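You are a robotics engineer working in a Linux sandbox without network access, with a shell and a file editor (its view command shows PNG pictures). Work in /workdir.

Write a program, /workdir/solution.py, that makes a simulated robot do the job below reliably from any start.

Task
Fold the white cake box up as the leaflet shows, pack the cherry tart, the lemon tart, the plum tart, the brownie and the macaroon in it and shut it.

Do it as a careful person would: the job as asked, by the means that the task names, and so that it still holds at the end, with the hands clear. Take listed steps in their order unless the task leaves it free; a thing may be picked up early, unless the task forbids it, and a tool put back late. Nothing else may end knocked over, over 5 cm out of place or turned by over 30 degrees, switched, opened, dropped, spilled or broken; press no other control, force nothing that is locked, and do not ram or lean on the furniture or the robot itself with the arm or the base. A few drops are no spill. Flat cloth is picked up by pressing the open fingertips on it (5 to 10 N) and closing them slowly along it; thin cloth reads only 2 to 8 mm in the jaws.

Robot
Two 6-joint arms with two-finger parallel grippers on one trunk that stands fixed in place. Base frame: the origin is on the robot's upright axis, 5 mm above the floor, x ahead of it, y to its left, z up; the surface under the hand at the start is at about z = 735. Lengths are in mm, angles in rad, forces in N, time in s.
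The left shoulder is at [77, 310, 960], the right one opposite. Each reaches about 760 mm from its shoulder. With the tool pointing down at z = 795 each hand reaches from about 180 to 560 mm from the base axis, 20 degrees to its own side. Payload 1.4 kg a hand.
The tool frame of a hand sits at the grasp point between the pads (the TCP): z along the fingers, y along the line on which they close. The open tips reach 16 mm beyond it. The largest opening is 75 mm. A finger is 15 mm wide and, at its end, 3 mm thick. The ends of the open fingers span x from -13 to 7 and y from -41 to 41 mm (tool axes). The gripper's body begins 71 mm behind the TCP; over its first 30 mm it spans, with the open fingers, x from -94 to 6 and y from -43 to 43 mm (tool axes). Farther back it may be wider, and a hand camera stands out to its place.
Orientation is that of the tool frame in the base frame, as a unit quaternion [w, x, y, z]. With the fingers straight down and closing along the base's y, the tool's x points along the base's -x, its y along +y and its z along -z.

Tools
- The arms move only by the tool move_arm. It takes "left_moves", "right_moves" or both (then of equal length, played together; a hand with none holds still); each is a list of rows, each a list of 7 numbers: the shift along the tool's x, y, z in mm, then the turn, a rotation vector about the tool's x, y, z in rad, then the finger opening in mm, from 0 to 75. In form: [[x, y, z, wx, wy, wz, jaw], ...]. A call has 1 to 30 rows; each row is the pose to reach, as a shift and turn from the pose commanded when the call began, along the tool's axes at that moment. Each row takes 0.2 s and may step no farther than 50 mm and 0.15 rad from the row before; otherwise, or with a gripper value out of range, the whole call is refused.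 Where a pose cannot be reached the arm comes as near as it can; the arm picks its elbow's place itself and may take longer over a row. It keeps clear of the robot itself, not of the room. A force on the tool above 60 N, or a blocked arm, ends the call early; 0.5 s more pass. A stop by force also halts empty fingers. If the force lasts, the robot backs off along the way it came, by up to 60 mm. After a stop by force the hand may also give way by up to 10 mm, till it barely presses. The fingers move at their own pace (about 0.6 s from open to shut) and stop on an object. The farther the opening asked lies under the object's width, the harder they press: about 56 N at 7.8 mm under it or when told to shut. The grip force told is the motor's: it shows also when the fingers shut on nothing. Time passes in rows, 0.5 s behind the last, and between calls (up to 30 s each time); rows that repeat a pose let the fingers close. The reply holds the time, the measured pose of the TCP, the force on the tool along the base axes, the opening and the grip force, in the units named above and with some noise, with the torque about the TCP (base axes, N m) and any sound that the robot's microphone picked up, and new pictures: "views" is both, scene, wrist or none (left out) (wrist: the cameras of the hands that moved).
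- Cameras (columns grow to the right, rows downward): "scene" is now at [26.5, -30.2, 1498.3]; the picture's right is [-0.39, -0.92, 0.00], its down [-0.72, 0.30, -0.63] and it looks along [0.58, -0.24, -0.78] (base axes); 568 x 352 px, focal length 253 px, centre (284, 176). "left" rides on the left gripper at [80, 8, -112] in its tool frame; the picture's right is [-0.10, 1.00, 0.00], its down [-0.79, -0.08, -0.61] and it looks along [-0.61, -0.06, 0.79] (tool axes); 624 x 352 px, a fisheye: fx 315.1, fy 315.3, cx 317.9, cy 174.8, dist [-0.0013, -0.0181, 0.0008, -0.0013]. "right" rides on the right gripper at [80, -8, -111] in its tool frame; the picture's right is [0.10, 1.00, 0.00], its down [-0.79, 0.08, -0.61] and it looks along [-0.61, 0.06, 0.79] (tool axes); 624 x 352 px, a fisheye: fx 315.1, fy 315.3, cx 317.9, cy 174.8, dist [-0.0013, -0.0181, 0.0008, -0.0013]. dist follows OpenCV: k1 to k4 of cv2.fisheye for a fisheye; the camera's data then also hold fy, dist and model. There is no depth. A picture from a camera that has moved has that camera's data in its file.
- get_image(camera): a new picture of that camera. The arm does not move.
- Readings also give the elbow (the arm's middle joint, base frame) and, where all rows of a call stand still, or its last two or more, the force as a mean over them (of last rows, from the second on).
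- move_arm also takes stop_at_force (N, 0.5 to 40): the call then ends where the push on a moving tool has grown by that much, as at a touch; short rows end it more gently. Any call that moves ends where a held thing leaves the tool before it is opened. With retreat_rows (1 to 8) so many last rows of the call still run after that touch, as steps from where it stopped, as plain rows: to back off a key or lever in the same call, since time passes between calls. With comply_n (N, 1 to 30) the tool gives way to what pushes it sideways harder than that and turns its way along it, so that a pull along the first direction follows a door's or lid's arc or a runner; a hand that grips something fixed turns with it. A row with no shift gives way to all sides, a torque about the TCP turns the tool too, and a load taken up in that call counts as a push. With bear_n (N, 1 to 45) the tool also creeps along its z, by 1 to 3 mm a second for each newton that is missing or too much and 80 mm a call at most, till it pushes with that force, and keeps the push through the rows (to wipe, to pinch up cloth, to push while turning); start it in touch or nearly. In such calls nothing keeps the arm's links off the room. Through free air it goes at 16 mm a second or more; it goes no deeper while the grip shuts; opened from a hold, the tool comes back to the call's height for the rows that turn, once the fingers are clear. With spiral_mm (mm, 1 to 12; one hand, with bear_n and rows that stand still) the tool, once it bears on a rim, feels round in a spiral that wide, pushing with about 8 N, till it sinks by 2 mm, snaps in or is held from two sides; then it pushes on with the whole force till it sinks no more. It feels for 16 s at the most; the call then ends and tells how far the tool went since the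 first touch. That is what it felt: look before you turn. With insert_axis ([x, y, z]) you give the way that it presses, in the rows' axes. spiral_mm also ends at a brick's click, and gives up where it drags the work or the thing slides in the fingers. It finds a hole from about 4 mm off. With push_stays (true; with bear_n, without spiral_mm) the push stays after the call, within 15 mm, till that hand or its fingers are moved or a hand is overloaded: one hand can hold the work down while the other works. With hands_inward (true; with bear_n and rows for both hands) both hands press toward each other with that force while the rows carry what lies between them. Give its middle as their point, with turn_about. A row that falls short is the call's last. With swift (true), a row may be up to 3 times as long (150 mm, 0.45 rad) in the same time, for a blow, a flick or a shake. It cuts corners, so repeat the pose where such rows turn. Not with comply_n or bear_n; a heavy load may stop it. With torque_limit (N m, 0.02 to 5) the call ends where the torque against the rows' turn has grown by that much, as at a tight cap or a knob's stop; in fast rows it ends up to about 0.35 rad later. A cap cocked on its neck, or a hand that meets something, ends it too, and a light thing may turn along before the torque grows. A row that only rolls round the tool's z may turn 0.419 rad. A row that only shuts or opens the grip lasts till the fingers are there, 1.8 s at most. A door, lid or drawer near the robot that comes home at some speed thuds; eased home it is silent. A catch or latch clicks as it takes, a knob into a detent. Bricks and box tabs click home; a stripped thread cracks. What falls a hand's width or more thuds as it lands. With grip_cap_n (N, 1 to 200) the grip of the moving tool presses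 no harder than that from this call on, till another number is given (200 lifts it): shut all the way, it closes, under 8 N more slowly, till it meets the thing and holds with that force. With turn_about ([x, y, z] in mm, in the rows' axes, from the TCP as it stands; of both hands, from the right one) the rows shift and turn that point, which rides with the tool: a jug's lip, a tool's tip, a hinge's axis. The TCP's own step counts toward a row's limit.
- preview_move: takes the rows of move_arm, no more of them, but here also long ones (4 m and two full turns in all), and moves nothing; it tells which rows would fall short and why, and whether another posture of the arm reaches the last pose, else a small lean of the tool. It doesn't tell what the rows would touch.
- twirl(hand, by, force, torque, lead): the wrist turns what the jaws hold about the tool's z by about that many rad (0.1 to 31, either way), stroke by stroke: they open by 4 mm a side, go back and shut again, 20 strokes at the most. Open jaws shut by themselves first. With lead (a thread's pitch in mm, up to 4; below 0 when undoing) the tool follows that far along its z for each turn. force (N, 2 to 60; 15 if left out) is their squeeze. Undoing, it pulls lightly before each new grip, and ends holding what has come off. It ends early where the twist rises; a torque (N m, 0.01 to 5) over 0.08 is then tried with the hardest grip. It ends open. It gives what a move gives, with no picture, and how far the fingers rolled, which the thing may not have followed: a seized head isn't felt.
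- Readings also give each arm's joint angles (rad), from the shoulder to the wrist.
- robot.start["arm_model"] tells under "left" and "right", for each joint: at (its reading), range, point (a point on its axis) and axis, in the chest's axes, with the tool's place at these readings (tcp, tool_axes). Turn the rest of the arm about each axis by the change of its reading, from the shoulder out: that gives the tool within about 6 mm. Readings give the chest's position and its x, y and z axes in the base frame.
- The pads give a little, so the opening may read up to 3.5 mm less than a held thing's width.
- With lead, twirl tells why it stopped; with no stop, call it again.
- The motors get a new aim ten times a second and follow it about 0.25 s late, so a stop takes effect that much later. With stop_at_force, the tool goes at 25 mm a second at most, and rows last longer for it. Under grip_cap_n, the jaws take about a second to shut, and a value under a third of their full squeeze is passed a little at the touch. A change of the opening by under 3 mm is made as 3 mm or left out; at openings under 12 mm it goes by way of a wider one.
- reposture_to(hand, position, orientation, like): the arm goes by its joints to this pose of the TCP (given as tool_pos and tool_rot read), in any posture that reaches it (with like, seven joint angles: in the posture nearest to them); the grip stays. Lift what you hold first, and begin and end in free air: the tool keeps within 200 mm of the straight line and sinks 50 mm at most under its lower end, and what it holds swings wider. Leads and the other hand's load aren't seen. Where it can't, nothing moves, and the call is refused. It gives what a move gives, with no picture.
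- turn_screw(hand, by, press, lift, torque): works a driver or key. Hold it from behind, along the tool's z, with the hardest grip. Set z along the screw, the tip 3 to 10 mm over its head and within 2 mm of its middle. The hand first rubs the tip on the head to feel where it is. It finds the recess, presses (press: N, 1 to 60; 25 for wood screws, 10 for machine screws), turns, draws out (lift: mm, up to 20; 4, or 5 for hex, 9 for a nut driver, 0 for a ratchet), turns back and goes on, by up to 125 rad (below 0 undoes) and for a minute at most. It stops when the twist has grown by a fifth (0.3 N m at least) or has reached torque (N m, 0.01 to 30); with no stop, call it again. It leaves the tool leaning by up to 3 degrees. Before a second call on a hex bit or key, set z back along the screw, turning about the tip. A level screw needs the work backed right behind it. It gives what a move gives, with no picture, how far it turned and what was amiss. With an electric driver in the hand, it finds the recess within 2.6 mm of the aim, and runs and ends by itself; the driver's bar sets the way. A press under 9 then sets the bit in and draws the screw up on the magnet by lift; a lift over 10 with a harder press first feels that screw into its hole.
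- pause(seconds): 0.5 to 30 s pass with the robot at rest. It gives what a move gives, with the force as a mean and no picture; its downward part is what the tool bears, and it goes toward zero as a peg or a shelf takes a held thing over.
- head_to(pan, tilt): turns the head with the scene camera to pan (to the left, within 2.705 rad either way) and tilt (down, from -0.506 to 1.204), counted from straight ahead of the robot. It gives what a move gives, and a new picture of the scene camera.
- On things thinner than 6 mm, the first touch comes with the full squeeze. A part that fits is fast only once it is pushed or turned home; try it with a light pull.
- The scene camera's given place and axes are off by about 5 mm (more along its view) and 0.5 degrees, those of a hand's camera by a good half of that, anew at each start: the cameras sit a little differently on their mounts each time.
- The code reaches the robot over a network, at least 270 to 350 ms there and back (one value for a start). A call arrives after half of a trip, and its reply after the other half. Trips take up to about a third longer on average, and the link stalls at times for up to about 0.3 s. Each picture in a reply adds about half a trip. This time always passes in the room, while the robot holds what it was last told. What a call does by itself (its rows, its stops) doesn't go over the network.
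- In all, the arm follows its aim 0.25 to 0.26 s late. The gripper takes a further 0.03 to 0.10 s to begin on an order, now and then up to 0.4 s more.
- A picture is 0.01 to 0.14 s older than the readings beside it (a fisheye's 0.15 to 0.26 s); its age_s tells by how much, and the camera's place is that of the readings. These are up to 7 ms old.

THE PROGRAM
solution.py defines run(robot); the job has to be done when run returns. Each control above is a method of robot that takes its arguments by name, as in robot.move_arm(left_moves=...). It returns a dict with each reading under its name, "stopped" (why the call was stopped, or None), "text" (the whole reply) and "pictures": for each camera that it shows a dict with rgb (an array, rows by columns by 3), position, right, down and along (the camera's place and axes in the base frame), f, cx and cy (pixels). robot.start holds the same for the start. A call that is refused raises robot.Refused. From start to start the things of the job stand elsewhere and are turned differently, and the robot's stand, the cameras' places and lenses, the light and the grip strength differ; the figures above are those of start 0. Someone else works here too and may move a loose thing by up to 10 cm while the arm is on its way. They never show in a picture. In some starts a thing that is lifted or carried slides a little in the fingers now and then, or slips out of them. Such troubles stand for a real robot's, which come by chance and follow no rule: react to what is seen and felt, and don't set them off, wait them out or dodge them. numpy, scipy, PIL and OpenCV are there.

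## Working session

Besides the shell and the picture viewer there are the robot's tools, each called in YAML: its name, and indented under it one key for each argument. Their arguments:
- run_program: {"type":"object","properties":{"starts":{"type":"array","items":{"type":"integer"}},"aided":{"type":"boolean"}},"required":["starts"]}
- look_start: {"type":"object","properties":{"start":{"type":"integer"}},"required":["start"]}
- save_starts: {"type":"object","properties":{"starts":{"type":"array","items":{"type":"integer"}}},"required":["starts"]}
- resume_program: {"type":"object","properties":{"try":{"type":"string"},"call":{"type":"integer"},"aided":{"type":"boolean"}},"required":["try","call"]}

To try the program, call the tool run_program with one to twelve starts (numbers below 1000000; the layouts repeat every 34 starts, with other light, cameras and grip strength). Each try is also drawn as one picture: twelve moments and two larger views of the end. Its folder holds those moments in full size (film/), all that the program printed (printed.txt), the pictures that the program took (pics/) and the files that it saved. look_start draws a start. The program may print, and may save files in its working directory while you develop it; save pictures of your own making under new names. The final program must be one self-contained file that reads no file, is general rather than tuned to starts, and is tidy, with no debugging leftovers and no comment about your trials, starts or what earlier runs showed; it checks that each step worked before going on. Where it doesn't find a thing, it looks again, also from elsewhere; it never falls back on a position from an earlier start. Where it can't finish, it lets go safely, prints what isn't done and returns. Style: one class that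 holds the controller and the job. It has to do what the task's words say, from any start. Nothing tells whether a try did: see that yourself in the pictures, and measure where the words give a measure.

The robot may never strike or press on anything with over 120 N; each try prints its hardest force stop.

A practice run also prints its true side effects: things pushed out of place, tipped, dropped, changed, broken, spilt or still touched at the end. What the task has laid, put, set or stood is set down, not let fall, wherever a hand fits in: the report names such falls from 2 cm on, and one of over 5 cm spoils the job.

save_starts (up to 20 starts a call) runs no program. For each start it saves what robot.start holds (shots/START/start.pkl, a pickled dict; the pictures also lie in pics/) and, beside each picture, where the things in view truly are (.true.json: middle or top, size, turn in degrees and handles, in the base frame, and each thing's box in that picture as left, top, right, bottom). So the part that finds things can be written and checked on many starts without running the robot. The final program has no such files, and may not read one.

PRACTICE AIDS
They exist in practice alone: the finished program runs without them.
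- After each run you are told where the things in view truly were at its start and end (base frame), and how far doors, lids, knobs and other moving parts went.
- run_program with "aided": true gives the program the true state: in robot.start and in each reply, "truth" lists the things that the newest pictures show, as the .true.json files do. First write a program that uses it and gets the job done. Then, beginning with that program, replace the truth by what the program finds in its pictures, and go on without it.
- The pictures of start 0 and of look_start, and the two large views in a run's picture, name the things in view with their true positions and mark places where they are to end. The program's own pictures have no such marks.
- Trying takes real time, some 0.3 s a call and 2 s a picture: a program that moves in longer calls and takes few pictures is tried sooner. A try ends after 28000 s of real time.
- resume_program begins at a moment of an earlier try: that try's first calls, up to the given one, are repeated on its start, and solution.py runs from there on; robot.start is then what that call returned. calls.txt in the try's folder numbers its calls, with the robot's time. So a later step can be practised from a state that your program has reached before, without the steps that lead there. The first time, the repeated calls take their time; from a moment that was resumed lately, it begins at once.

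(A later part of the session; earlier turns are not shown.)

View /tmp/a.png

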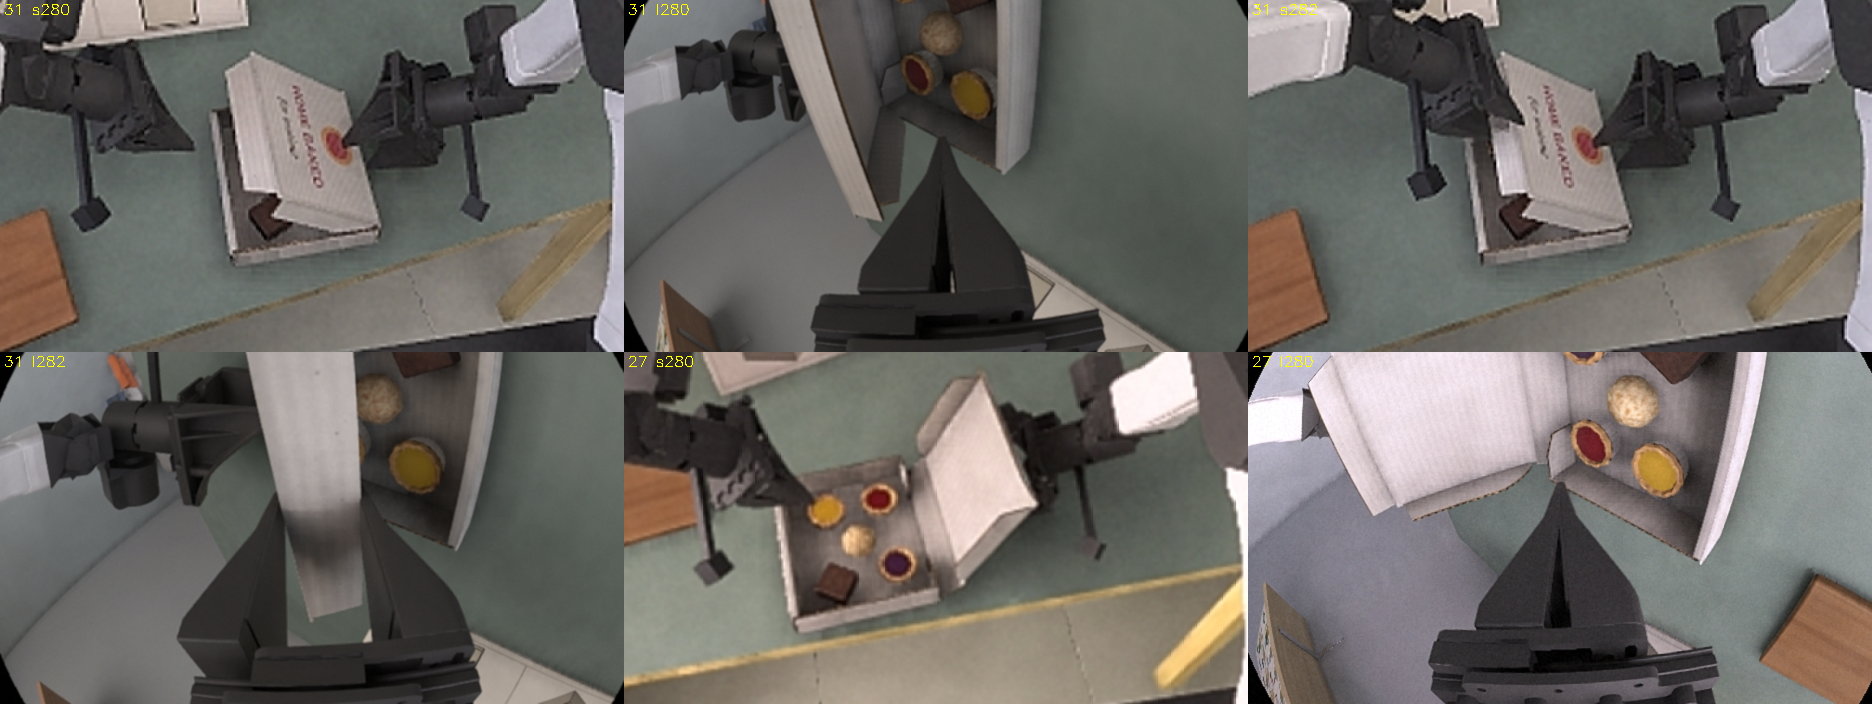

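```bash
cd /workdir; python3 dev/bx.py 120_31 277 289 back lid flap wingR wingL sideR sideL bearR | cut -c1-250; for r in 120_29 120_30; do dev/nt.sh $r | tail -12 | cut -c1-200; done; python3 dev/bx.py 120_29 272 280 back lid flap wingR wingL sideR sideL bearR | cut -c1-250;  python3 dev/bx.py 120_30 245 252 back lid flap wingR wingL sideR sideL bearR | cut -c1-250
```

```text
277 bring_down [416. -72. 722. 185.] true [405.0, -86.0, 733.0] 182.0 tilt 0  back 32/32? lid -0/-0 flap 60/58 wingR 84/88 wingL 83/82 sideR 89/90 sideL 90/89 bearR 89/89?
278 bring_down [416. -72. 722. 185.] true [405.0, -86.0, 733.0] 182.0 tilt 0  back 32/85 lid -0/6 flap 60/58? wingR 84/88 wingL 83/82 sideR 89/90? sideL 90/89? bearR 89/89
279 bring_down [416. -72. 722. 185.] true [405.0, -81.0, 733.0] 182.0 tilt 0  back 90/91 lid 47/45 flap 60/58 wingR 84/88? wingL 83/81 sideR 89/90? sideL 90/89? bearR 89/97
280 bring_down [416. -67. 723. 185.] true [405.0, -81.0, 733.0] 182.0 tilt 0  back 91/91 lid 44/44 flap 59/58 wingR 84/88? wingL 83/78 sideR 89/90? sideL 92/89? bearR 89/99
281 tuck [416. -67. 723. 185.] true [406.0, -80.0, 733.0] 182.0 tilt 0  back 91/91 lid 44/45 flap 59/82 wingR 84/88 wingL 83/77 sideR 89/90? sideL 92/89? bearR 89/97
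282 tuck [416. -63. 723. 184.] true [406.0, -80.0, 733.0] 182.0 tilt 0  back 87/91 lid 80/45 flap 74/83 wingR 84/88 wingL 83/77? sideR 89/90? sideL 92/89 bearR 89/90
283 tuck [416. -63. 723. 184.] true [406.0, -80.0, 733.0] 182.0 tilt 0  back 52/90 lid 48/46 flap 55/88 wingR 84/88 wingL 83/77? sideR 89/90? sideL 92/89 bearR 89/90
284 lift_off [416. -63. 723. 184.] true [407.0, -79.0, 733.0] 182.0 tilt 0  back 52/91 lid 48/45 flap 55/60 wingR 84/88 wingL 83/77? sideR 89/90? sideL 92/89 bearR 89/90
285 park [416. -63. 723. 184.] true [420.0, 135.0, 733.0] 199.0 tilt 0  back 52/42 lid 48/21 flap 55/60 wingR 84/88 wingL 83/77? sideR 89/90 sideL 92/89 bearR 89/90
286 lift_off [416. -63. 723. 184.] true [420.0, 135.0, 733.0] 199.0 tilt 0  back 52/42 lid 48/21 flap 55/60 wingR 84/88 wingL 83/77? sideR 89/90 sideL 92/89 bearR 89/90
287 park [416. -63. 723. 184.] true [420.0, 135.0, 733.0] 199.0 tilt 0  back 52/42? lid 48/21? flap 55/60? wingR 84/88? wingL 83/77? sideR 89/90 sideL 92/89? bearR 89/90?
288 look_again [416. -63. 723. 184.] true [420.0, 135.0, 733.0] 199.0 tilt 0  back 102/42 lid 96/21 flap 92/60 wingR 84/88 wingL 83/75 sideR 89/90 sideL 92/89? bearR 89/90
289 park [416. -63. 723. 184.] true [420.0, 135.0, 733.0] 199.0 tilt 0  back 102/42? lid 96/21? flap 92/60? wingR 84/88? wingL 83/75? sideR 89/90 sideL 92/89? bearR 89/90?
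267 SHUT THE LID (l+1/0/8 r-1/0/12) room 31 cpu 0
269 see 0.56 
274 see 0.69 moved [0.3 4.8 -1. ] 
275 [[-52, 107], [-18, 88]] -29 F [1. 0. 4.] w 36.1 g 0.7 [89, 69, 68] [421.0, -78.0, 743.0] 0 
276 see 0.70 moved [2.9 -13.1 -0. ] ERR flap 52/77
276 [[-41, 88], [-8, 69]] -29 F [-2. 4. 2.] w 36.1 g 1.2 [85, 79, 77] [421.0, -78.0, 743.0] 0 
277 [[-50, 87], [-16, 69]] -29 F [-1. 6. 2.] w 36.3 g 1.4 [85, 78, 101] [422.0, -78.0, 743.0] 0 
278 [[-47, 64], [-13, 45]] -28 F [-2. 6. 1.] w 36.5 g 3.2 [86, 85, 101] [421.0, -78.0, 743.0] 0 
279 [[-44, 37], [28, 26]] -9 F [-2. 2. 8.] w 70.2 g 0.4 [87, 95, 84] [420.0, -71.0, 743.0] 0 
280 [[-46, 79], [25, 66]] -10 F [-0. -1. -2.] w 70.1 g 0.1 [87, 95, 84] [420.0, -71.0, 743.0] 0 
281 see 0.82 back=86 lid=96 moved [-1.7 8.9 0.4] ERR sideL 95/90
284 END t 1136 cpu 94
240 macaroon in [421. -81.] err [-6. -7. 2. 0.] tilt 0
240 SHUT THE LID (l+1/0/8 r-1/0/12) room 34 cpu 0
242 see 0.71 
248 [[-51, 107], [-17, 88]] -29 F [1. 0. 2.] w 36.1 g 0.0 [89, 69, 75] [425.0, -76.0, 738.0] 0 
249 see 0.80 moved [1.7 -10. -0.5] ERR flap 55/87
249 [[-45, 89], [-11, 71]] -29 F [1. 2. 2.] w 36.3 g 0.5 [85, 78, 87] [425.0, -76.0, 738.0] 0 
250 [[-51, 89], [-17, 70]] -29 F [-1. 6. 2.] w 36.3 g 1.1 [85, 78, 106] [425.0, -76.0, 738.0] 0 
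251 [[-48, 65], [-14, 46]] -29 F [-4. 6. 1.] w 36.5 g 2.7 [86, 85, 106] [425.0, -76.0, 738.0] 0 
252 [[-45, 38], [26, 26]] -9 F [-4. 2. 6.] w 69.9 g 1.2 [88, 94, 86] [423.0, -70.0, 738.0] 0 
253 [[-47, 79], [24, 66]] -10 F [-0. 0. -1.] w 69.9 g 0.2 [87, 95, 84] [423.0, -70.0, 738.0] 0 
254 see 0.90 back=87 lid=96 moved [-1.5 7.6 0.8] 
257 END t 1123 cpu 125
272 bring_down [417. -77. 739. 185.] true [419.0, -72.0, 743.0] 185.0 tilt 0  back 29/80 lid 0/7 flap 46/46? wingR 86/86 wingL 90/90 sideR 89/89? sideL 91/89? bearR 89/89
273 bring_down [417. -77. 739. 185.] true [418.0, -66.0, 743.0] 185.0 tilt 0  back 90/91 lid 47/44 flap 46/46? wingR 86/86 wingL 90/90 sideR 89/89? sideL 91/89? bearR 89/93
274 bring_down [417. -72. 739. 183.] true [418.0, -66.0, 743.0] 185.0 tilt 0  back 90/91 lid 46/44 flap 46/46 wingR 85/86? wingL 90/90 sideR 89/89? sideL 91/89? bearR 89/93
275 tuck [417. -72. 739. 183.] true [421.0, -78.0, 743.0] 185.0 tilt 0  back 90/89 lid 46/69 flap 46/68 wingR 85/87 wingL 90/90? sideR 89/89? sideL 91/89? bearR 89/89
276 tuck [420. -86. 739. 183.] true [421.0, -78.0, 743.0] 185.0 tilt 0  back 89/85 lid 80/79 flap 52/77 wingR 85/87 wingL 90/90? sideR 89/89 sideL 91/89? bearR 89/89
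277 tuck [418. -86. 739. 183.] true [422.0, -78.0, 743.0] 185.0 tilt 0  back 86/85 lid 78/78 flap 102/101 wingR 86/87 wingL 90/90? sideR 88/89 sideL 91/89? bearR 89/89
278 tuck [418. -86. 739. 183.] true [421.0, -78.0, 743.0] 185.0 tilt 0  back 86/86 lid 78/85 flap 102/101 wingR 86/87 wingL 90/90? sideR 88/89 sideL 91/89? bearR 89/89
279 tuck [418. -86. 739. 183.] true [420.0, -71.0, 743.0] 185.0 tilt 0  back 86/87 lid 78/95 flap 102/84 wingR 86/87 wingL 90/90? sideR 88/90 sideL 91/89? bearR 89/89
280 tuck [418. -86. 739. 183.] true [420.0, -71.0, 743.0] 185.0 tilt 0  back 87/87 lid 95/95 flap 84/84 wingR 86/87 wingL 90/90? sideR 88/90 sideL 91/89? bearR 89/89
245 bring_down [417. -77. 736. 185.] true [423.0, -69.0, 738.0] 185.0 tilt 0  back 31/81 lid -0/6 flap 52/54? wingR 85/86 wingL 87/87 sideR 91/90? sideL 90/89? bearR 88/89
246 bring_down [417. -77. 736. 185.] true [423.0, -66.0, 738.0] 185.0 tilt 0  back 90/91 lid 47/50 flap 52/54 wingR 85/86? wingL 87/87 sideR 91/90? sideL 90/89? bearR 88/92
247 bring_down [417. -75. 735. 184.] true [423.0, -66.0, 738.0] 185.0 tilt 0  back 92/91 lid 49/50 flap 53/54 wingR 86/86? wingL 87/87 sideR 91/90? sideL 91/89? bearR 89/92
248 tuck [417. -75. 735. 184.] true [425.0, -76.0, 738.0] 185.0 tilt 0  back 92/89 lid 49/69 flap 53/75 wingR 86/86? wingL 87/87 sideR 91/90? sideL 91/89? bearR 89/89
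249 tuck [419. -85. 735. 184.] true [425.0, -76.0, 738.0] 185.0 tilt 0  back 89/85 lid 80/78 flap 55/87 wingR 86/87 wingL 87/87? sideR 90/90 sideL 91/89? bearR 89/89
250 tuck [417. -86. 735. 184.] true [425.0, -76.0, 738.0] 185.0 tilt 0  back 86/85 lid 77/78 flap 107/106 wingR 86/87 wingL 87/87? sideR 90/90 sideL 91/89? bearR 89/89
251 tuck [417. -86. 735. 184.] true [425.0, -76.0, 738.0] 185.0 tilt 0  back 86/86 lid 77/85 flap 107/106 wingR 86/87 wingL 87/87? sideR 90/90 sideL 91/89? bearR 89/89
252 tuck [417. -86. 735. 184.] true [423.0, -70.0, 738.0] 185.0 tilt 0  back 86/88 lid 77/94 flap 107/86 wingR 86/87 wingL 87/87? sideR 90/90 sideL 91/89? bearR 89/89
```

```bash
cd /workdir; rm -f /tmp/*.png; cat dev/zoom.py; python3 dev/ov.py 2 1.4 120_31:R:280 120_31:R:282 120_31:S:280,282
```

```text
"""zoom.py RUN cam x0 y0 x1 y1 k cols calls..."""
import sys; sys.path.insert(0,'/workdir/dev')
from logs import *
L=load(runs(sys.argv[1].replace('_','_start'))[0]); by={e['n']:r for _,r,e in L if e}
x0,y0,x1,y1=map(int,sys.argv[3:7]); ns=list(map(int,sys.argv[9:]))
sheet([by[n]['pictures'][sys.argv[2]]['rgb'][y0:y1,x0:x1] for n in ns],int(sys.argv[8]),k=float(sys.argv[7]),labels=ns)
```

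View /tmp/a.png

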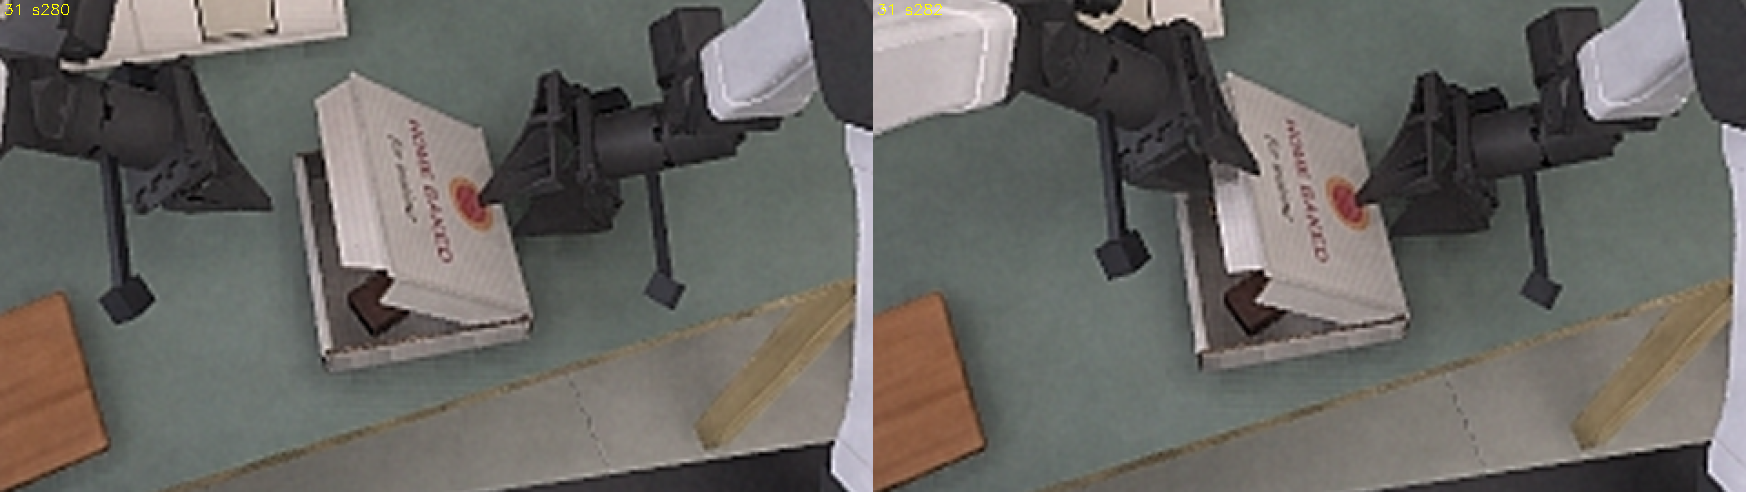

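```bash
cd /workdir; cat dev/p2_see.py
```

```text
    # ------------------------------------------------------------------ the box's model

    def box(self, x=None):
        return nudged(np.eye(4), np.r_[(self.x if x is None else x)[:5], 0]) @ pose(
            rotation(UP * (self.x if x is None else x)[5]))

    def angle(self, name):
        return self.x[CREASE[name]]

    def panel_poses(self, x=None):
        """Each panel's pose in the box frame."""
        x = self.x if x is None else x
        poses = {'floor': np.eye(4)}
        for name in NAMES[1:]:
            parent, point, away, _ = PANELS[name]
            point = np.array([*point, CARD / 2])
            R = rotation(np.array([away[1], -away[0], 0]) * np.radians(x[CREASE[name]]))
            poses[name] = poses[parent] @ pose(R, point - R @ point)
        return poses

    @staticmethod
    def carried(name):
        """Indices of a panel and of all that hang on it."""
        return [NAMES.index(name)] + [i for other in NAMES if PANELS[other][0] == name
                                      for i in CakeBoxPacker.carried(other)]

    @staticmethod
    def rim_points(locked=False):
        """Points round each panel: its index, u, v, the outward normal and the panel beyond (-1 at a cut edge).

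        Once the front wall is locked, its inner wall and the slots no longer stand out.
        """
        rows = []
        for index, name in enumerate(NAMES):
            for outline in [PANELS[name][3]] * (name != 'inner' or not locked) + SLOTS * (name == 'floor' and not locked):
                outline = np.array(outline, float)
                for a, b in zip(outline, np.roll(outline, -1, 0)):
                    count = int(np.linalg.norm(b - a) / 4 + .1)
                    normal = unit([b[1] - a[1], a[0] - b[0]])
                    points = a + np.outer((np.arange(count) + .5) / max(count, 1), b - a)
                    beyond = np.full(count, -1)
                    for i, other in enumerate(NAMES):
                        beyond[inside(PANELS[other][3], points + .5 * normal) & (i != index)] = i
                    rows += [(index, *point, *normal, i) for point, i in zip(points, beyond)]
        return np.array(rows)

    def visible_rims(self, eye, x):
        """The cut edges and outlining creases that an eye sees, in the box frame: panel index, point, normal, tangent."""
        poses = np.array(list(self.panel_poses(x).values()))
        eyes = np.array([apply(inverse(M), eye) for M in poses])
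        over = eyes[:, 2] > CARD / 2
        index, beyond = self.rims[:, [0, 5]].astype(int).T
        rims = self.rims[(beyond < 0) | (eyes[index, 2] < -5) & over[beyond]]
        index = rims[:, 0].astype(int)
        flat = np.c_[rims[:, 1:3], CARD * over[index]]
        sight = unit(eyes[index] - flat)
        facing = (sight[:, :2] * rims[:, 3:5]).sum(1) > 0
        points = np.einsum('nij,nj->ni', poses[index, :3, :3], flat) + poses[index, :3, 3]
        normals = np.einsum('nij,nj->ni', poses[index, :3, :3], np.c_[rims[:, 3:5], facing * (.5 - over[index]) * 2])
        seen = facing | (np.abs(sight[:, 2]) > .08)
        for i, name in enumerate(NAMES):
            local = apply(inverse(poses[i]), points)
            t = (eyes[i, 2] - CARD / 2) / (eyes[i, 2] - local[:, 2] + 1e-9)
            behind = np.flatnonzero((t > 0) & (t < .997) & (index != i) & seen)
            hits = eyes[i] + t[behind, None] * (local[behind] - eyes[i])
            seen[behind[inside(PANELS[name][3], hits)]] = False
        return index[seen], points[seen], normals[seen], np.cross(poses[index, :3, 2], normals)[seen]

    # ------------------------------------------------------------------ seeing

    def camera(self, name, picture, x=None):
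        """A camera's true pose."""
        x = self.x if x is None else x
        axes = np.transpose([picture['right'], picture['down'], picture['along']])
        told = pose(Rotation.from_matrix(axes).as_matrix(), picture['position'])
        if name == 'scene':
            return nudged(told, x[SLACK[name]])
        return self.tool(name, x) @ pose(p=self.mount[name]) @ inverse(self.read_tool(name)) @ told

    @staticmethod
    def hand_parts(jaw):
        """Convex parts of a hand, in its tool frame."""
        return [(FINGER + [0, jaw / 2, 0]) * [1, s, 1] for s in (1, -1)] + BODY

    def hidden(self, name, picture):
        """The pixels that the robot itself covers."""
        mask = np.zeros(picture['rgb'].shape[:2], np.uint8)
        to_camera = inverse(self.camera(name, picture))
        for hand in HANDS:
            parts = self.hand_parts(self.reading[hand + '_gripper_width'])
            parts = [apply(self.tool(hand), part) for part in (parts[:3] if hand == name else parts)]
            if hand != name:
                points = self.forward(hand, self.joints(hand))[2]
                ball = corners((-36, -36, -36), (36, 36, 36))
                parts += [np.vstack([a + ball, b + ball]) for a, b in zip(points[:-1], points[1:])]
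            for part in parts:
                part = apply(to_camera, part)
                share = np.linspace(0, 1, 4)[:, None, None, None]
                part = (part[:, None] * share + part[None] * (1 - share)).reshape(-1, 3)
                part = part[part[:, 2] > 20]
                if len(part) > 2:
                    pixels = np.clip(project(picture, part), -3000, 3000).astype(np.int32)
                    cv2.fillConvexPoly(mask, cv2.convexHull(pixels), 1)
        grow = 5 if name == 'scene' else 11
        return cv2.dilate(mask, np.ones((grow, grow), np.uint8)).astype(np.float32)

    @staticmethod
    def whiteness(picture):
        rgb = picture['rgb'].astype(np.float32)
        return np.log(cv2.GaussianBlur((rgb.min(2) + rgb.mean(2)) / 2, (0, 0), .7) + 60)

    def view_of_rims(self, name, picture, mask, x):
        """The rim points in a picture: panel index, base-frame point, pixel, outward pixel normal, weight."""
        camera, box = self.camera(name, picture, x), self.box(x)
        index, points, normals, tangents = self.visible_rims(apply(inverse(box), camera[:3, 3]), x)
        to_camera = inverse(camera) @ box
        local = apply(to_camera, points)
        pixels = project(picture, local)
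        along = project(picture, apply(to_camera, points + tangents)) - pixels
        across = unit(np.c_[along[:, 1], -along[:, 0]])
        across *= np.sign(((project(picture, apply(to_camera, points + normals)) - pixels) * across).sum(1))[:, None]
        keep = np.all((pixels > 3) & (pixels < np.array(mask.shape[::-1]) - 4), 1) & (unit(local)[:, 2] > .5)
        keep[keep] = mask[pixels[keep, 1].astype(int), pixels[keep, 0].astype(int)] == 0
        weight = np.minimum(1, np.linalg.norm(along, axis=1) * 4 / 3)
        return index[keep], apply(box, points[keep]), pixels[keep], across[keep], weight[keep]

    @staticmethod
    def edges_near(white, mask, pixels, across, reach):
        """For each pixel the way to the nearest good drop from card to background, and its strength."""
        steps = np.arange(-reach - 2, reach + 3.)
        line = pixels[:, None] + steps[None, :, None] * across[:, None]
        aside = 1.5 * np.c_[-across[:, 1], across[:, 0]][:, None]
        profile = (sample(white, line) + sample(white, line + aside) + sample(white, line - aside)) / 3
        drop = (profile[:, :-2] - profile[:, 2:]) * (sample(mask, line)[:, 1:-1] == 0)
        peak = (drop[:, 1:-1] >= drop[:, :-2]) & (drop[:, 1:-1] > drop[:, 2:])
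        merit = peak * np.minimum(drop[:, 1:-1], .2) * (1 - .5 * (steps[2:-2] / reach) ** 2)
        best, row = merit.argmax(1), np.arange(len(pixels))
        a, b, c = drop[row, best], drop[row, best + 1], drop[row, best + 2]
        way = steps[2:-2][best] + np.clip(.5 * (a - c) / (a - 2 * b + c - 1e-9), -.5, .5)
        return way, np.clip((b - .04) / .08, 0, 1) * (merit.max(1) > 0)

    def edge_jacobian(self, name, picture, x, index, points, pixels, across):
        """How far each rim pixel moves along its normal for each part of the state."""
        camera, box = self.camera(name, picture, x), self.box(x)
        to_camera = inverse(camera)
        slope = np.stack([((project(picture, apply(to_camera, points + .1 * e)) - pixels) * across).sum(1) * 10
                          for e in np.eye(3)], 1)
        J = np.zeros((len(points), len(x)))
        J[:, BOX] = np.c_[slope, np.cross(points - box[:3, 3], slope)]
        centre = camera[:3, 3] if name == 'scene' else self.tool(name, x)[:3, 3]
        J[:, SLACK[name]] = -np.c_[slope, np.cross(points - centre, slope)]
        if name != 'scene':
            J[:, OFFSETS[name]] = J[:, SLACK[name]] @ self.forward(name, self.joints(name))[1]
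        for crease, M in list(self.panel_poses(x).items())[1:]:
            _, point, away, _ = PANELS[crease]
            axis, point = (box @ M)[:3, :3] @ [away[1], -away[0], 0], apply(box @ M, [*point, CARD / 2])
            swing = (np.cross(axis, points - point) * slope).sum(1) * np.pi / 180
            J[:, CREASE[crease]] = swing * np.isin(index, self.carried(crease))
        return J

    def fit(self, views, x, reaches, skip=()):
        """Fits the state to the card's edges in the views, starting from x and leaving out the panels to skip.

        Returns the state, its covariance, and for each panel the weight of its rim that was found and in view.
        """
        prior = np.linalg.inv(self.P)
        tally = np.zeros((2, len(NAMES)))
        for reach in reaches:
            parts = []
            for name, picture, white, mask in views:
                index, points, pixels, across, weight = self.view_of_rims(name, picture, mask, x)
                if len(index):
                    near = max(2, reach // 3) if name == 'scene' else reach
                    way, strength = self.edges_near(white, mask, pixels, across, near)
                    J = self.edge_jacobian(name, picture, x, index, points, pixels, across)
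                    parts.append((J, way, strength, weight * ~np.isin(index, skip), index, np.full(len(way), near)))
            if not parts:
                return self.x, self.P, tally
            J, way, strength, weight, index, near = (np.concatenate(part) for part in zip(*parts))
            step = np.zeros(len(x))
            for share in (1, 1 / 2, 1 / 3, 1 / 4, 1 / 4):
                w = strength * weight / (1 + ((way - J @ step) / (share * near + .3)) ** 2) ** 2 / np.maximum(2, near / 2) ** 2
                information = J.T @ (J * w[:, None]) + prior
                step = np.linalg.solve(information, J.T @ (w * way) - prior @ (x - self.x))
            x = x + step
        found = (strength > .2) & (np.abs(way - J @ step) < 1.5)
        tally = np.array([np.bincount(index, weight * found, len(NAMES)), np.bincount(index, weight, len(NAMES))])
        return x, np.linalg.inv(information), tally

    def views(self, pictures):
        return [(name, picture, self.whiteness(picture), self.hidden(name, picture))
                for name, picture in pictures.items()]

    def loosen(self, shift=0., turn=0., **creases):
        """Tells the filter that the box may have slid, or that creases are near new angles: name=(angle, spread)."""
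        self.P[PLACE, PLACE] += np.array([shift, shift, np.radians(turn)]) ** 2
        for name, (angle, spread) in creases.items():
            i = CREASE[name]
            self.P[i] = self.P[:, i] = 0
            self.x[i], self.P[i, i] = angle, spread ** 2

    def scan(self, views, x, name, highest):
        """The angle of a crease at which the edges of what it carries show best."""
        def merit(angle):
            trial, total = x.copy(), -((angle - x[CREASE[name]]) / 40) ** 2
            trial[CREASE[name]] = angle
            for camera, picture, white, mask in views:
                index, _, pixels, across, weight = self.view_of_rims(camera, picture, mask, trial)
                own = np.isin(index, self.carried(name))
                if own.any():
                    way, strength = self.edges_near(white, mask, pixels[own], across[own], 4)
                    total += weight[own] @ (strength * np.exp(-way ** 2 / (1.5 if camera == 'scene' else 6)) - .3)
            return total

        return max(np.arange(0., highest, 2), key=merit)

    def settle(self, views, x, changed, highest, **guess):
        """The fit after a scan of the changed creases, which starts from guessed angles for some of them."""
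        x = x.copy()
        x[[CREASE[name] for name in guess]] = list(guess.values())
        for name in changed:
            x[CREASE[name]] = self.scan(views, x, name, highest)
            self.loosen(**{name: (x[CREASE[name]], 8 if guess else 4)})
        return self.fit(views, x, (10, 8, 6, 4, 3) if guess else (6, 4, 3))

    @staticmethod
    def sound(tally, share=.45):
        """Whether enough of the edges that should show were found."""
        return tally[0].sum() > max(25, share * tally[1].sum())

    def see(self, reply, *changed, highest=111.):
        """Updates the filter from a reply's pictures, after the named creases have changed to angles up to the highest."""
        views = self.views(reply['pictures'])
        skip = [index for name in changed for index in self.carried(name)]
        self.loosen(4, 2)
        for name in NAMES[1:]:
            self.P[CREASE[name], CREASE[name]] += 2. * (self.angle(name) > FLAT)
        starts, unknown = [self.x], set(HANDS) & set(reply['pictures']) - self.calibrated
        for hand in unknown:
            wrist = np.eye(len(self.x))[OFFSETS[hand]][3:5]
            starts += [self.x + polar(size, angle) @ wrist for size in (.08, .16) for angle in range(0, 360, 45)]
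        x, _, tally = max((self.fit(views, start, (24, 16, 10, 6, 4), skip) for start in starts), key=lambda fit: fit[2].sum(1) @ [1, -.5])
        scene = [view for view in views if view[0] == 'scene']
        if scene and tally[0].sum() < .75 * tally[1].sum():
            self.loosen(50, 20)
            for start in self.likely_states(scene[0], self.x[5] + np.radians(np.arange(-45, 46, 3)))[:2]:
                start = self.fit(scene, start, (12, 6), skip)[0]
                other, _, count = self.fit(views, start, (12, 8, 6, 4), skip)
                if count.sum(1) @ [1, -.5] > tally.sum(1) @ [1, -.5]:
                    x, tally = other, count
        guesses = [{}] + [{name: angle} for name in changed[1:] for angle in GUESSES.get(name, ())]
        fits = (self.settle(views, x, changed, highest, **guess) for guess in guesses)
        x, P, tally = max(fits, key=lambda fit: fit[2].sum(1) @ [1, -.4])
        if not self.sound(tally, .65 if unknown else .45):
            raise Trouble('the box does not look as it should')
        self.x, self.P = x, P
        return tally

    @staticmethod
    def apex_near(picture, pixel, reach):
        """The end of the dark finger that points up towards this pixel, and its contrast."""
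        left, top = np.round(pixel).astype(int) - reach
        grey = cv2.resize(picture['rgb'][top:top + 2 * reach + 8, left:left + 2 * reach + 1].astype(np.float32).mean(2), None,
                          fx=4, fy=4, interpolation=cv2.INTER_CUBIC)
        dark, light = np.percentile(grey[-12:], 8), np.percentile(grey[:4 * reach], 25)
        count, labels = cv2.connectedComponents((grey < (dark + light) / 2).astype(np.uint8))
        rows, columns = np.nonzero(labels == np.bincount(labels[-1], labels[-1] > 0, count).argmax())
        end = [columns[rows <= rows.min() + 8].mean() + .5, rows.min()]
        return np.array([left, top]) + np.array(end) / 4 - .5, (light - dark) * (rows.min() > 0)

    def find_fingertips(self, hand, picture):
        """Learns where the camera sits against the fingertips, from a picture of them over the white card."""
        self.mount[hand] = np.zeros(3)
        to_camera = inverse(self.camera(hand, picture)) @ self.tool(hand)
        tips = np.array([[6.5, s * (self.reading[hand + '_gripper_width'] / 2 + 1.9), 16] for s in (1, -1)])
        pixels = project(picture, apply(to_camera, tips))
        seen, contrast = zip(*(self.apex_near(picture, self.apex_near(picture, pixel, 28)[0], 12) for pixel in pixels))
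        J = np.stack([(project(picture, apply(to_camera, tips - e)) - pixels).ravel() for e in np.eye(3)], 1)
        off = (seen - pixels).ravel()
        mount = np.linalg.solve(J.T @ J + .04 * np.eye(3), J.T @ off)
        good = min(contrast) > 40 and np.abs(J @ mount - off).max() < 1.8 and np.abs(mount).max() < 15
        self.mount[hand] = mount * good
        return good
```

```bash
cd /workdir; cat dev/p6_pack.py; cat dev/t_see.py
```

```text
    # ------------------------------------------------------------------ finding the pastries

    def learn_white(self, view):
        """Notes the colour in which a camera shows the empty floor of the box."""
        floor = apply(self.box(), self.skin['floor'])[None, :, :2]
        rgb, shown = self.from_above(view, floor, self.x[2] + CARD)
        if shown.mean() > .3:
            self.white.setdefault(view[0], np.median(rgb[shown], 0))

    def looks(self, view, kind):
        """For each pixel its colour, and how much that is like a pastry's: from -1 to 1, and 0 where it is hidden."""
        name, picture, _, mask = view
        red, green, blue = np.log((cv2.GaussianBlur(picture['rgb'].astype(np.float32), (0, 0), .7) + 8) / (self.white[name] + 8)).T
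        colour = np.array([red - green, green - blue, (red + green + blue) / 3]).T
        odds = {each: (1 + (((colour - mean) / spread) ** 2).sum(2) / 12) ** -7.5 / np.prod(spread)
                for each, (mean, spread) in COLOURS.items()}
        likeness = ((2 * odds[kind] + sum(odds[each] for each in IN_GLARE.get(kind, ()))) / (sum(odds.values()) + .02) - 1) * (1 - mask)
        return np.dstack([colour, np.pad(likeness[1:-1, 1:-1], 1)]).astype(np.float32)

    def spot(self, view, kind, places):
        """How well a pastry shows at the best of the places (x, y, z, yaw), and that place made exact."""
        looks, camera = self.looks(view, kind), self.camera(*view[:2])

        def pixels(points):
            return project(view[1], apply(inverse(camera), points))

        def merits(spots, near):
            face = PASTRIES[kind].face @ about(UP, near[3]).T
            rim = face[ConvexHull(pixels(near[:3] + face), qhull_options='QJ').vertices]
            rim, middle = finer([*rim, rim[0]], 32 // len(rim) or 1)[1:], (rim.max(0) + rim.min(0)) / 2
            rings = np.array([sample(looks, pixels(spots[:, None] + middle + scale * (rim - middle)))
                              for scale in (.35, .7, .86, .95, 1.05, 1.14, 1.3, 1.6)])
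            patch = (rings[:4, ..., 3] - rings[4:, ..., 3]).mean((0, 2)) / 2
            edge = np.linalg.norm((rings[3] - rings[4]) * [2, 2, 1, 0], axis=2)
            return patch * (.6 + .8 * (edge / (edge + .5)).mean(1))

        likeness = sample(cv2.blur(looks[..., 3], (5, 5)), pixels(places[None, :, :3] + PASTRIES[kind].face.mean(0)))[0]
        places = places[np.argsort(-likeness)[:1500]]
        best = places[merits(places[:, :3], np.median(places[:30], 0)).argmax()]
        axes = np.array([[1, 0, 0], [0, 1, 0], 3 * unit(best[:3] + 15 * UP - camera[:3, 3]) * (view[0] != 'scene')])
        level, shifts = best[2], np.array(list(product((0, -1, 1, -2, 2), repeat=3))) @ axes
        for size in (3, 1.5, 1.5, .7):
            spots, trials = best[:3] + size * shifts, []
            for turn in range(-4, 5) if kind == 'brownie' else [0]:
                near = best + [0, 0, 0, 3.5 * size * turn]
                merit = merits(spots, near) - ((spots[:, 2] - level) / 30) ** 2
                trials.append((merit.max(), np.r_[spots[merit.argmax()], near[3]]))
            merit, best = max(trials, key=lambda trial: trial[0])
        return merit, best

    def contents(self):
        """Points all over the pastries that are in the box."""
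        return apply(self.box(), np.vstack([np.zeros((0, 3)), *self.packed.values()]))

    @staticmethod
    def pastry_points(kind, place):
        return apply(pose(about(UP, place[3]), place[:3]), filled(PASTRIES[kind].body))

    def in_box(self, places):
        return np.all(np.abs((places[..., :2] - self.x[:2]) @ self.box()[:2, :2]) < PANELS['floor'][3][1], -1)

    def note_pastry(self, kind, place):
        self.loose.pop(kind, None)
        if self.in_box(place):
            self.packed[kind] = apply(inverse(self.box()), self.pastry_points(kind, place))
        else:
            self.loose[kind] = place

    def find_pastries(self, view):
        """Looks all over the table for the pastries that are not yet known to be in the box."""
        level = self.x[2] + np.where(self.in_box(GRID), CARD, BOARD * self.board)
        places, self.loose = np.dstack([GRID, level, 0 * level])[::2, ::2][self.table[::2, ::2] > 0], {}
        for kind in PASTRIES:
            if kind not in self.packed:
                taken = np.vstack([self.contents(), *(self.pastry_points(*item) for item in self.loose.items())])
                merit, place = self.spot(view, kind, places[cdist(places[:, :2], taken[::3, :2]).min(1, initial=99) > 12])
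                if merit > .17:
                    self.note_pastry(kind, place)

    def find_near(self, hand, reply, kind, place):
        """Finds a pastry exactly in a hand's picture, close to where it should be."""
        places = np.array([[dx, dy, 0, 0] for dx, dy in product(range(-36, 37, 4), repeat=2)]) + place
        merit, found = self.spot(self.views({hand: reply['pictures'][hand]})[0], kind, places)
        if merit < .3 or np.linalg.norm(found[:2] - place[:2]) > 25:
            raise Trouble(f'the {kind} is not where it was')
        self.note_pastry(kind, found)

    # ------------------------------------------------------------------ packing

    @staticmethod
    def gripping(grasp, height=0., jaw=0.):
        R = about(UP, grasp.heading) @ about([0, 1, 0], -grasp.pitch) @ np.diag([-1., 1, -1])
        point = np.add(grasp[:3], [*polar(-grasp.short, grasp.heading), 11 + grasp.pitch / 12 + height])
        return Way(pose(R, point) @ pose(p=5 * UP - TIP), float(jaw))

    def carrying(self, start, end):
        """Waypoints that take a held pastry up from one grasp and across to above another."""
        return [self.gripping(Grasp(*grasp)._replace(z=self.x[2] + CARRY)) for grasp in np.linspace(start, end, 7)]

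    @staticmethod
    def grasps(hand, place, pitch, short, step):
        """Grasps at a place (x, y, z, yaw), a step apart in heading; those that point away from the shoulder first."""
        out = place[:3] - SHOULDER[hand]
        natural = np.degrees(np.arctan2(out[1], out[0]))
        turns = np.arange(-180, 180, step) + (place[3] - natural) % step
        return [Grasp(*place[:3], natural + turn, pitch, short) for turn in sorted(turns, key=abs) if abs(turn) < 110]

    def grasp_room(self, hand, grasp, jaw, points):
        """The room for a hand at a pastry, where little has to do."""
        ways = [self.gripping(grasp, height, jaw) for height in (0, 25, 55)]
        return 3.5 * min(self.room(hand, ways, points), apply(ways[0].pose, np.vstack(BODY))[:, 2].min() - self.x[2])

    def berth(self, hand):
        """The next free place in the box: the corners, from the one farthest from the hand's shoulder, then the middle."""
        berths = apply(self.box(), np.insert(np.array(BERTHS, float), 2, CARD, 1))
        berths[:4] = berths[np.argsort(-np.linalg.norm(berths[:4] - SHOULDER[hand], axis=1))]
        return berths[cdist(berths[:, :2], self.contents()[:, :2]).min(1, initial=27).argmax()]

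    def pack_stances(self, kind, hands=HANDS):
        """The hand, its grasp of a pastry where that lies, and its grasp where it sets it down in the box.

        A hand that leans far sees the pastry badly, so that counts as too little room if moving the box could spare it.
        """
        if kind not in self.loose:
            return AMPLE, None
        place, chosen, upright = self.loose[kind], {}, []
        board = np.insert(GRID[self.board & (np.linalg.norm(GRID - place[:2], axis=2) > 60)][::5], 2, self.x[2] + BOARD, 1)
        points = np.vstack([self.scenery['standing'], self.box_points(), self.contents(), board,
                            *(self.pastry_points(*item) for item in self.loose.items() if item[0] != kind)])
        points = points[points[:, 2] > self.x[2] + 6]

        def room(option):
            hand, (pitch, short) = option
            least, start = self.roomiest(self.grasps(hand, place, pitch, short, 90 if kind == 'brownie' else 15),
                                         lambda grasp: self.grasp_room(hand, grasp, PASTRIES[kind].width + 24, points))
            if least < 0:
                return least

            def end_room(end):
                own = self.grasp_room(hand, end, PASTRIES[kind].width + 12, points)
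                return own if own < 0 else min(own, 3.5 * self.room(hand, self.carrying(start, end), points))

            own, end = self.roomiest(self.grasps(hand, np.r_[self.berth(hand), 0], min(pitch, 48), short, 15), end_room)
            chosen[option] = (hand, start, end)
            upright.append(pitch < 50 and least > 3 * ENOUGH)
            return min(least, own, ENOUGH - 1 if pitch > 50 and any(upright) else own)

        hands = sorted(hands, key=lambda hand: np.linalg.norm(place[:3] - SHOULDER[hand]))
        least, option = self.roomiest([*product(hands, product((25, 35, 15, 44, 5), [0])),
                                       *product(hands, [(52, 0), (59, 0), (59, 6), (59, 11)])], room)
        return least, chosen.get(option)

    def take(self, kind):
        """Looks at a pastry with one hand, from ever closer, and grips it. Returns the hand and the grasps, as pack_stances does."""
        hands, level = HANDS, self.loose[kind][2]
        for looks in range(6):
            room, choice = self.pack_stances(kind, hands)
            if room < 0 or choice is None:
                raise Trouble(f'no hand gets at the {kind}')
            hand, start, _ = choice
            at = partial(self.gripping, start, jaw=PASTRIES[kind].width + 24)
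            hands, above = [hand], at(max(30 if looks else 50, start.pitch))
            off = np.linalg.norm(gap(self.goal[hand].pose, above.pose) * [1, 1, 1, 40, 40, 40])
            if looks > 1 and off < 6 * looks:
                self.move(**{hand: [above, at(0), at(0), at(0, jaw=0)]}, speed=80, hold=8, grip=2.5)
                if not -11 < self.reading[hand + '_gripper_width'] - PASTRIES[kind].width < 8:
                    raise Trouble(f'the jaws did not close on the {kind}')
                return choice
            self.calibrate(hand)
            self.park(OTHER[hand])
            reply = self.move(**{hand: [above] if off < 45 else self.route(hand, above.pose, above.jaw)}, hold=2, views='wrist')
            self.loose[kind][2] = level
            self.find_near(hand, reply, kind, self.loose[kind])
        raise Trouble(f'the {kind} keeps moving')

    def set_down(self, hand, kind, grasp):
        at = partial(self.gripping, grasp)
        self.move(**{hand: [self.carrying(grasp, grasp)[0], at(10), at(-2)._replace(speed=25)]}, speed=80, hold=1)
        jaw = PASTRIES[kind].width + 12
        return self.move(**{hand: [at(0, jaw)] * 6 + [at(40, jaw), at(52, 70)]}, speed=80, hold=2, views='wrist')

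    def pack(self, kind, _):
        """Takes a pastry from wherever it lies now and sets it down in the box."""
        self.park(*HANDS)
        reply = self.call('get_image', camera='scene')
        self.see(reply)
        self.find_pastries(self.views(reply['pictures'])[0])
        if kind in self.loose:
            hand, start, end = self.take(kind)
            berth = apply(inverse(self.box()), end[:3])
            reply = self.move(**{hand: self.carrying(start, end)}, speed=110, hold=2, views='both')
            if self.reading[hand + '_gripper_width'] < 18:
                raise Trouble(f'the {kind} slipped out of the jaws')
            try:
                self.see(reply)
                if np.linalg.norm(apply(self.box(), berth) - end[:3]) > 25:
                    raise Trouble('the box has moved')
            except Trouble:
                self.move(**{hand: self.carrying(end, start)}, speed=110)
                self.set_down(hand, kind, start)
                raise
            end = Grasp(*apply(self.box(), berth), *end[3:])
            self.find_near(hand, self.set_down(hand, kind, end), kind, np.array(end[:4]))
        if kind not in self.packed:
            raise Trouble(f'the {kind} is not to be seen')
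"""t_see.py RUN_START:call[:names] ... replays looks"""
import sys; sys.path.insert(0,'/workdir/dev')
from ov import *
import time
for a in sys.argv[1:]:
    run,ns,*names=a.split(':'); L=load(runs(run.replace('_','_start'))[0])
    for n in map(int,ns.split(',')):
        s,r,e=at(L,n,after=False); ch=[k for k in names[0].split(',') if k] if names else e['see'][2]; t=time.time()
        try: q=S.CakeBoxPacker.see(s,r,*ch); q=q[0].sum()/q[1].sum()
        except S.Trouble: q=0
        print(run,n,f'{q:.2f}',*(f"{k} {s.angle(k):.0f}/{s.truth[k]['now']:.0f}{'' if s.tt[k]==n else '?'}" for k in ch or ('back','lid','flap')),s.x[[0,1,5]]*[1,1,57.3],f'{time.time()-t:.0f}s')
```

```bash
cd /workdir; cat > dev/mac.py <<'P'
"""mac.py pattern: grips of pastries"""
import sys; sys.path.insert(0,'/workdir/dev')
from ov import *
for run in runs(sys.argv[1]):
    L=load(run)
    for i,(nm,r,e) in enumerate(L):
        if e and e.get('args',{}).get('grip_cap_n')==2.5:
            s,r,e=at(L,e['n']); h='left' if 'left_moves' in e['args'] else 'right'
            T=s.tool(h); G=s.goal[h].pose; p=S.apply(T,S.TIP-5*S.UP); g=S.apply(G,S.TIP-5*S.UP)
            k=min(s.loose,key=lambda k:np.linalg.norm(s.loose[k][:2]-p[:2]))
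            if len(sys.argv)>2 and sys.argv[2] not in k: continue
            t=s.truth.get(k); r2=L[i+1][1]
            print(run,e['n'],k,'tip-goal',(p-g).round(1),'tip-est',(p-s.loose[k][:3]).round(1),'level',round(s.loose[k][2]-s.x[2],1),'w',r[h+'_gripper_width'],'g',r[h+'_grasp_force'],'next',r2[h+'_gripper_width'],r2[h+'_grasp_force'],bool(r2['stopped']),t and t['size'])
P
python3 dev/mac.py '120*' ; python3 dev/mac.py '09*' macar;  python3 dev/mac.py '1[01]*' macar; python3 dev/mac.py '0[678]*' macar 2>&1 | tail -20
```

```text
120_start27 218 cherry tart tip-goal [-1.6  0.3  1. ] tip-est [-1.6  0.3 14.1] level 10.6 w 41.9 g 4.2 next 38.0 3.2 False [46.0, 46.0, 22.0]
120_start27 226 lemon tart tip-goal [-0.7 -1.2  1.7] tip-est [-0.7 -1.2 14.7] level 9.1 w 42.1 g 5.8 next 36.9 3.8 False [46.0, 46.0, 22.0]
120_start27 234 plum tart tip-goal [-1.1 -1.6  1. ] tip-est [-1.1 -1.6 14. ] level 10.4 w 41.8 g 3.4 next 37.8 3.2 False [46.0, 46.0, 22.0]
120_start27 242 brownie tip-goal [-1.9 -1.1  1.2] tip-est [-1.9 -1.1 14.3] level 6.1 w 36.5 g 2.7 next 36.5 2.6 False [40.0, 40.0, 24.0]
120_start27 250 macaroon tip-goal [-0.7 -0.6  2.2] tip-est [-0.7 -0.6 15.3] level 13.6 w 34.7 g 1.3 next 0.0 13.5 True [42.0, 42.0, 25.0]
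120_start27 262 macaroon tip-goal [2.1 0.5 3.8] tip-est [ 2.1  0.5 17.7] level 13.2 w 29.9 g 0.0 next 47.9 0.0 False [42.0, 42.0, 25.0]
120_start27 270 macaroon tip-goal [ 1.6 -0.9  3.3] tip-est [ 1.6 -0.9 15.5] level 13.6 w 35.6 g 7.2 next 34.7 3.7 False [42.0, 42.0, 25.0]
120_start29 219 cherry tart tip-goal [-0.9  0.4  1.9] tip-est [-0.9  0.4 15. ] level 9.1 w 44.6 g 0.7 next 41.2 3.0 False [46.0, 46.0, 22.0]
120_start29 228 lemon tart tip-goal [-0.2 -0.5  2.3] tip-est [-0.2 -0.5 15.4] level 10.6 w 41.9 g 8.7 next 40.0 4.6 False [46.0, 46.0, 22.0]
120_start29 236 plum tart tip-goal [-1.4  0.1 -0.9] tip-est [-1.4  0.1 12.2] level 9.1 w 43.3 g 0.8 next 43.4 1.9 False [46.0, 46.0, 22.0]
120_start29 244 brownie tip-goal [-0.9  0.4 -0.4] tip-est [-0.9  0.4 13.5] level 4.9 w 36.7 g 12.4 next 33.8 3.4 False [40.0, 40.0, 24.0]
120_start29 252 macaroon tip-goal [ 0.8 -0.3  2.4] tip-est [ 0.8 -0.3 16.3] level 12.0 w 36.1 g 4.1 next 0.7 0.1 True [42.0, 42.0, 25.0]
120_start29 264 macaroon tip-goal [ 0.8 -0.7  3.5] tip-est [ 0.8 -0.7 18.2] level 11.0 w 36.5 g 3.5 next 36.1 2.0 False [42.0, 42.0, 25.0]
120_start30 204 cherry tart tip-goal [-0.9  0.1  0.2] tip-est [-0.9  0.1 13.3] level 9.1 w 43.3 g 3.5 next 43.3 4.2 False [46.0, 46.0, 22.0]
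120_start30 213 lemon tart tip-goal [ 0.8 -0.3  1.2] tip-est [ 0.8 -0.3 14.3] level 12.0 w 42.8 g 3.2 next 42.8 3.4 False [46.0, 46.0, 22.0]
120_start30 221 plum tart tip-goal [ 0.8 -0.6  3.1] tip-est [ 0.8 -0.6 16.2] level 9.1 w 42.8 g 9.0 next 42.0 5.6 False [46.0, 46.0, 22.0]
120_start30 229 brownie tip-goal [-0.8 -0.3  0.7] tip-est [-0.8 -0.3 13.8] level 4.8 w 37.4 g 2.1 next 37.4 1.8 False [40.0, 40.0, 24.0]
120_start30 237 macaroon tip-goal [-0.3 -0.6  0.6] tip-est [-0.3 -0.6 13.6] level 12.0 w 38.2 g 4.0 next 38.2 4.1 False [42.0, 42.0, 25.0]
120_start31 236 cherry tart tip-goal [1.1 1.4 0.3] tip-est [ 1.1  1.4 13.4] level 16.2 w 41.5 g 9.8 next 39.6 1.6 False [46.0, 46.0, 22.0]
120_start31 246 lemon tart tip-goal [-0.8  0.8  0.5] tip-est [-0.8  0.8 13.6] level 16.4 w 41.6 g 3.9 next 37.5 2.4 False [46.0, 46.0, 22.0]
120_start31 254 plum tart tip-goal [-0.3  0.4  0.4] tip-est [-0.3  0.4 13.5] level 14.9 w 41.4 g 3.6 next 37.3 2.8 False [46.0, 46.0, 22.0]
120_start31 262 brownie tip-goal [-1.9  0.3  0.2] tip-est [-1.9  0.3 11.6] level 14.0 w 35.8 g 22.0 next 37.2 7.0 False [40.0, 40.0, 24.0]
120_start31 270 macaroon tip-goal [-1.5  0.3  0.3] tip-est [-1.5  0.3 13.4] level 17.8 w 38.6 g 3.3 next 38.6 3.3 False [42.0, 42.0, 25.0]
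068_start25 218 macaroon tip-goal [-0.   0.4 -0.3] tip-est [-0.   0.4 12.8] level 12.0 w 39.3 g 2.8 next 38.4 5.2 False [42.0, 42.0, 25.0]
068_start26 219 macaroon tip-goal [1.4 0.5 4.3] tip-est [ 1.4  0.5 17.4] level 12.0 w 36.2 g 6.2 next 36.2 6.5 False [42.0, 42.0, 25.0]
```

```bash
cd /workdir; rm -f /tmp/*.png; python3 dev/ov.py 3 1 120_27:L:249,252,261,269 120_29:L:251,254 120_27:L:271,272,273
```

```text
(no output)
```

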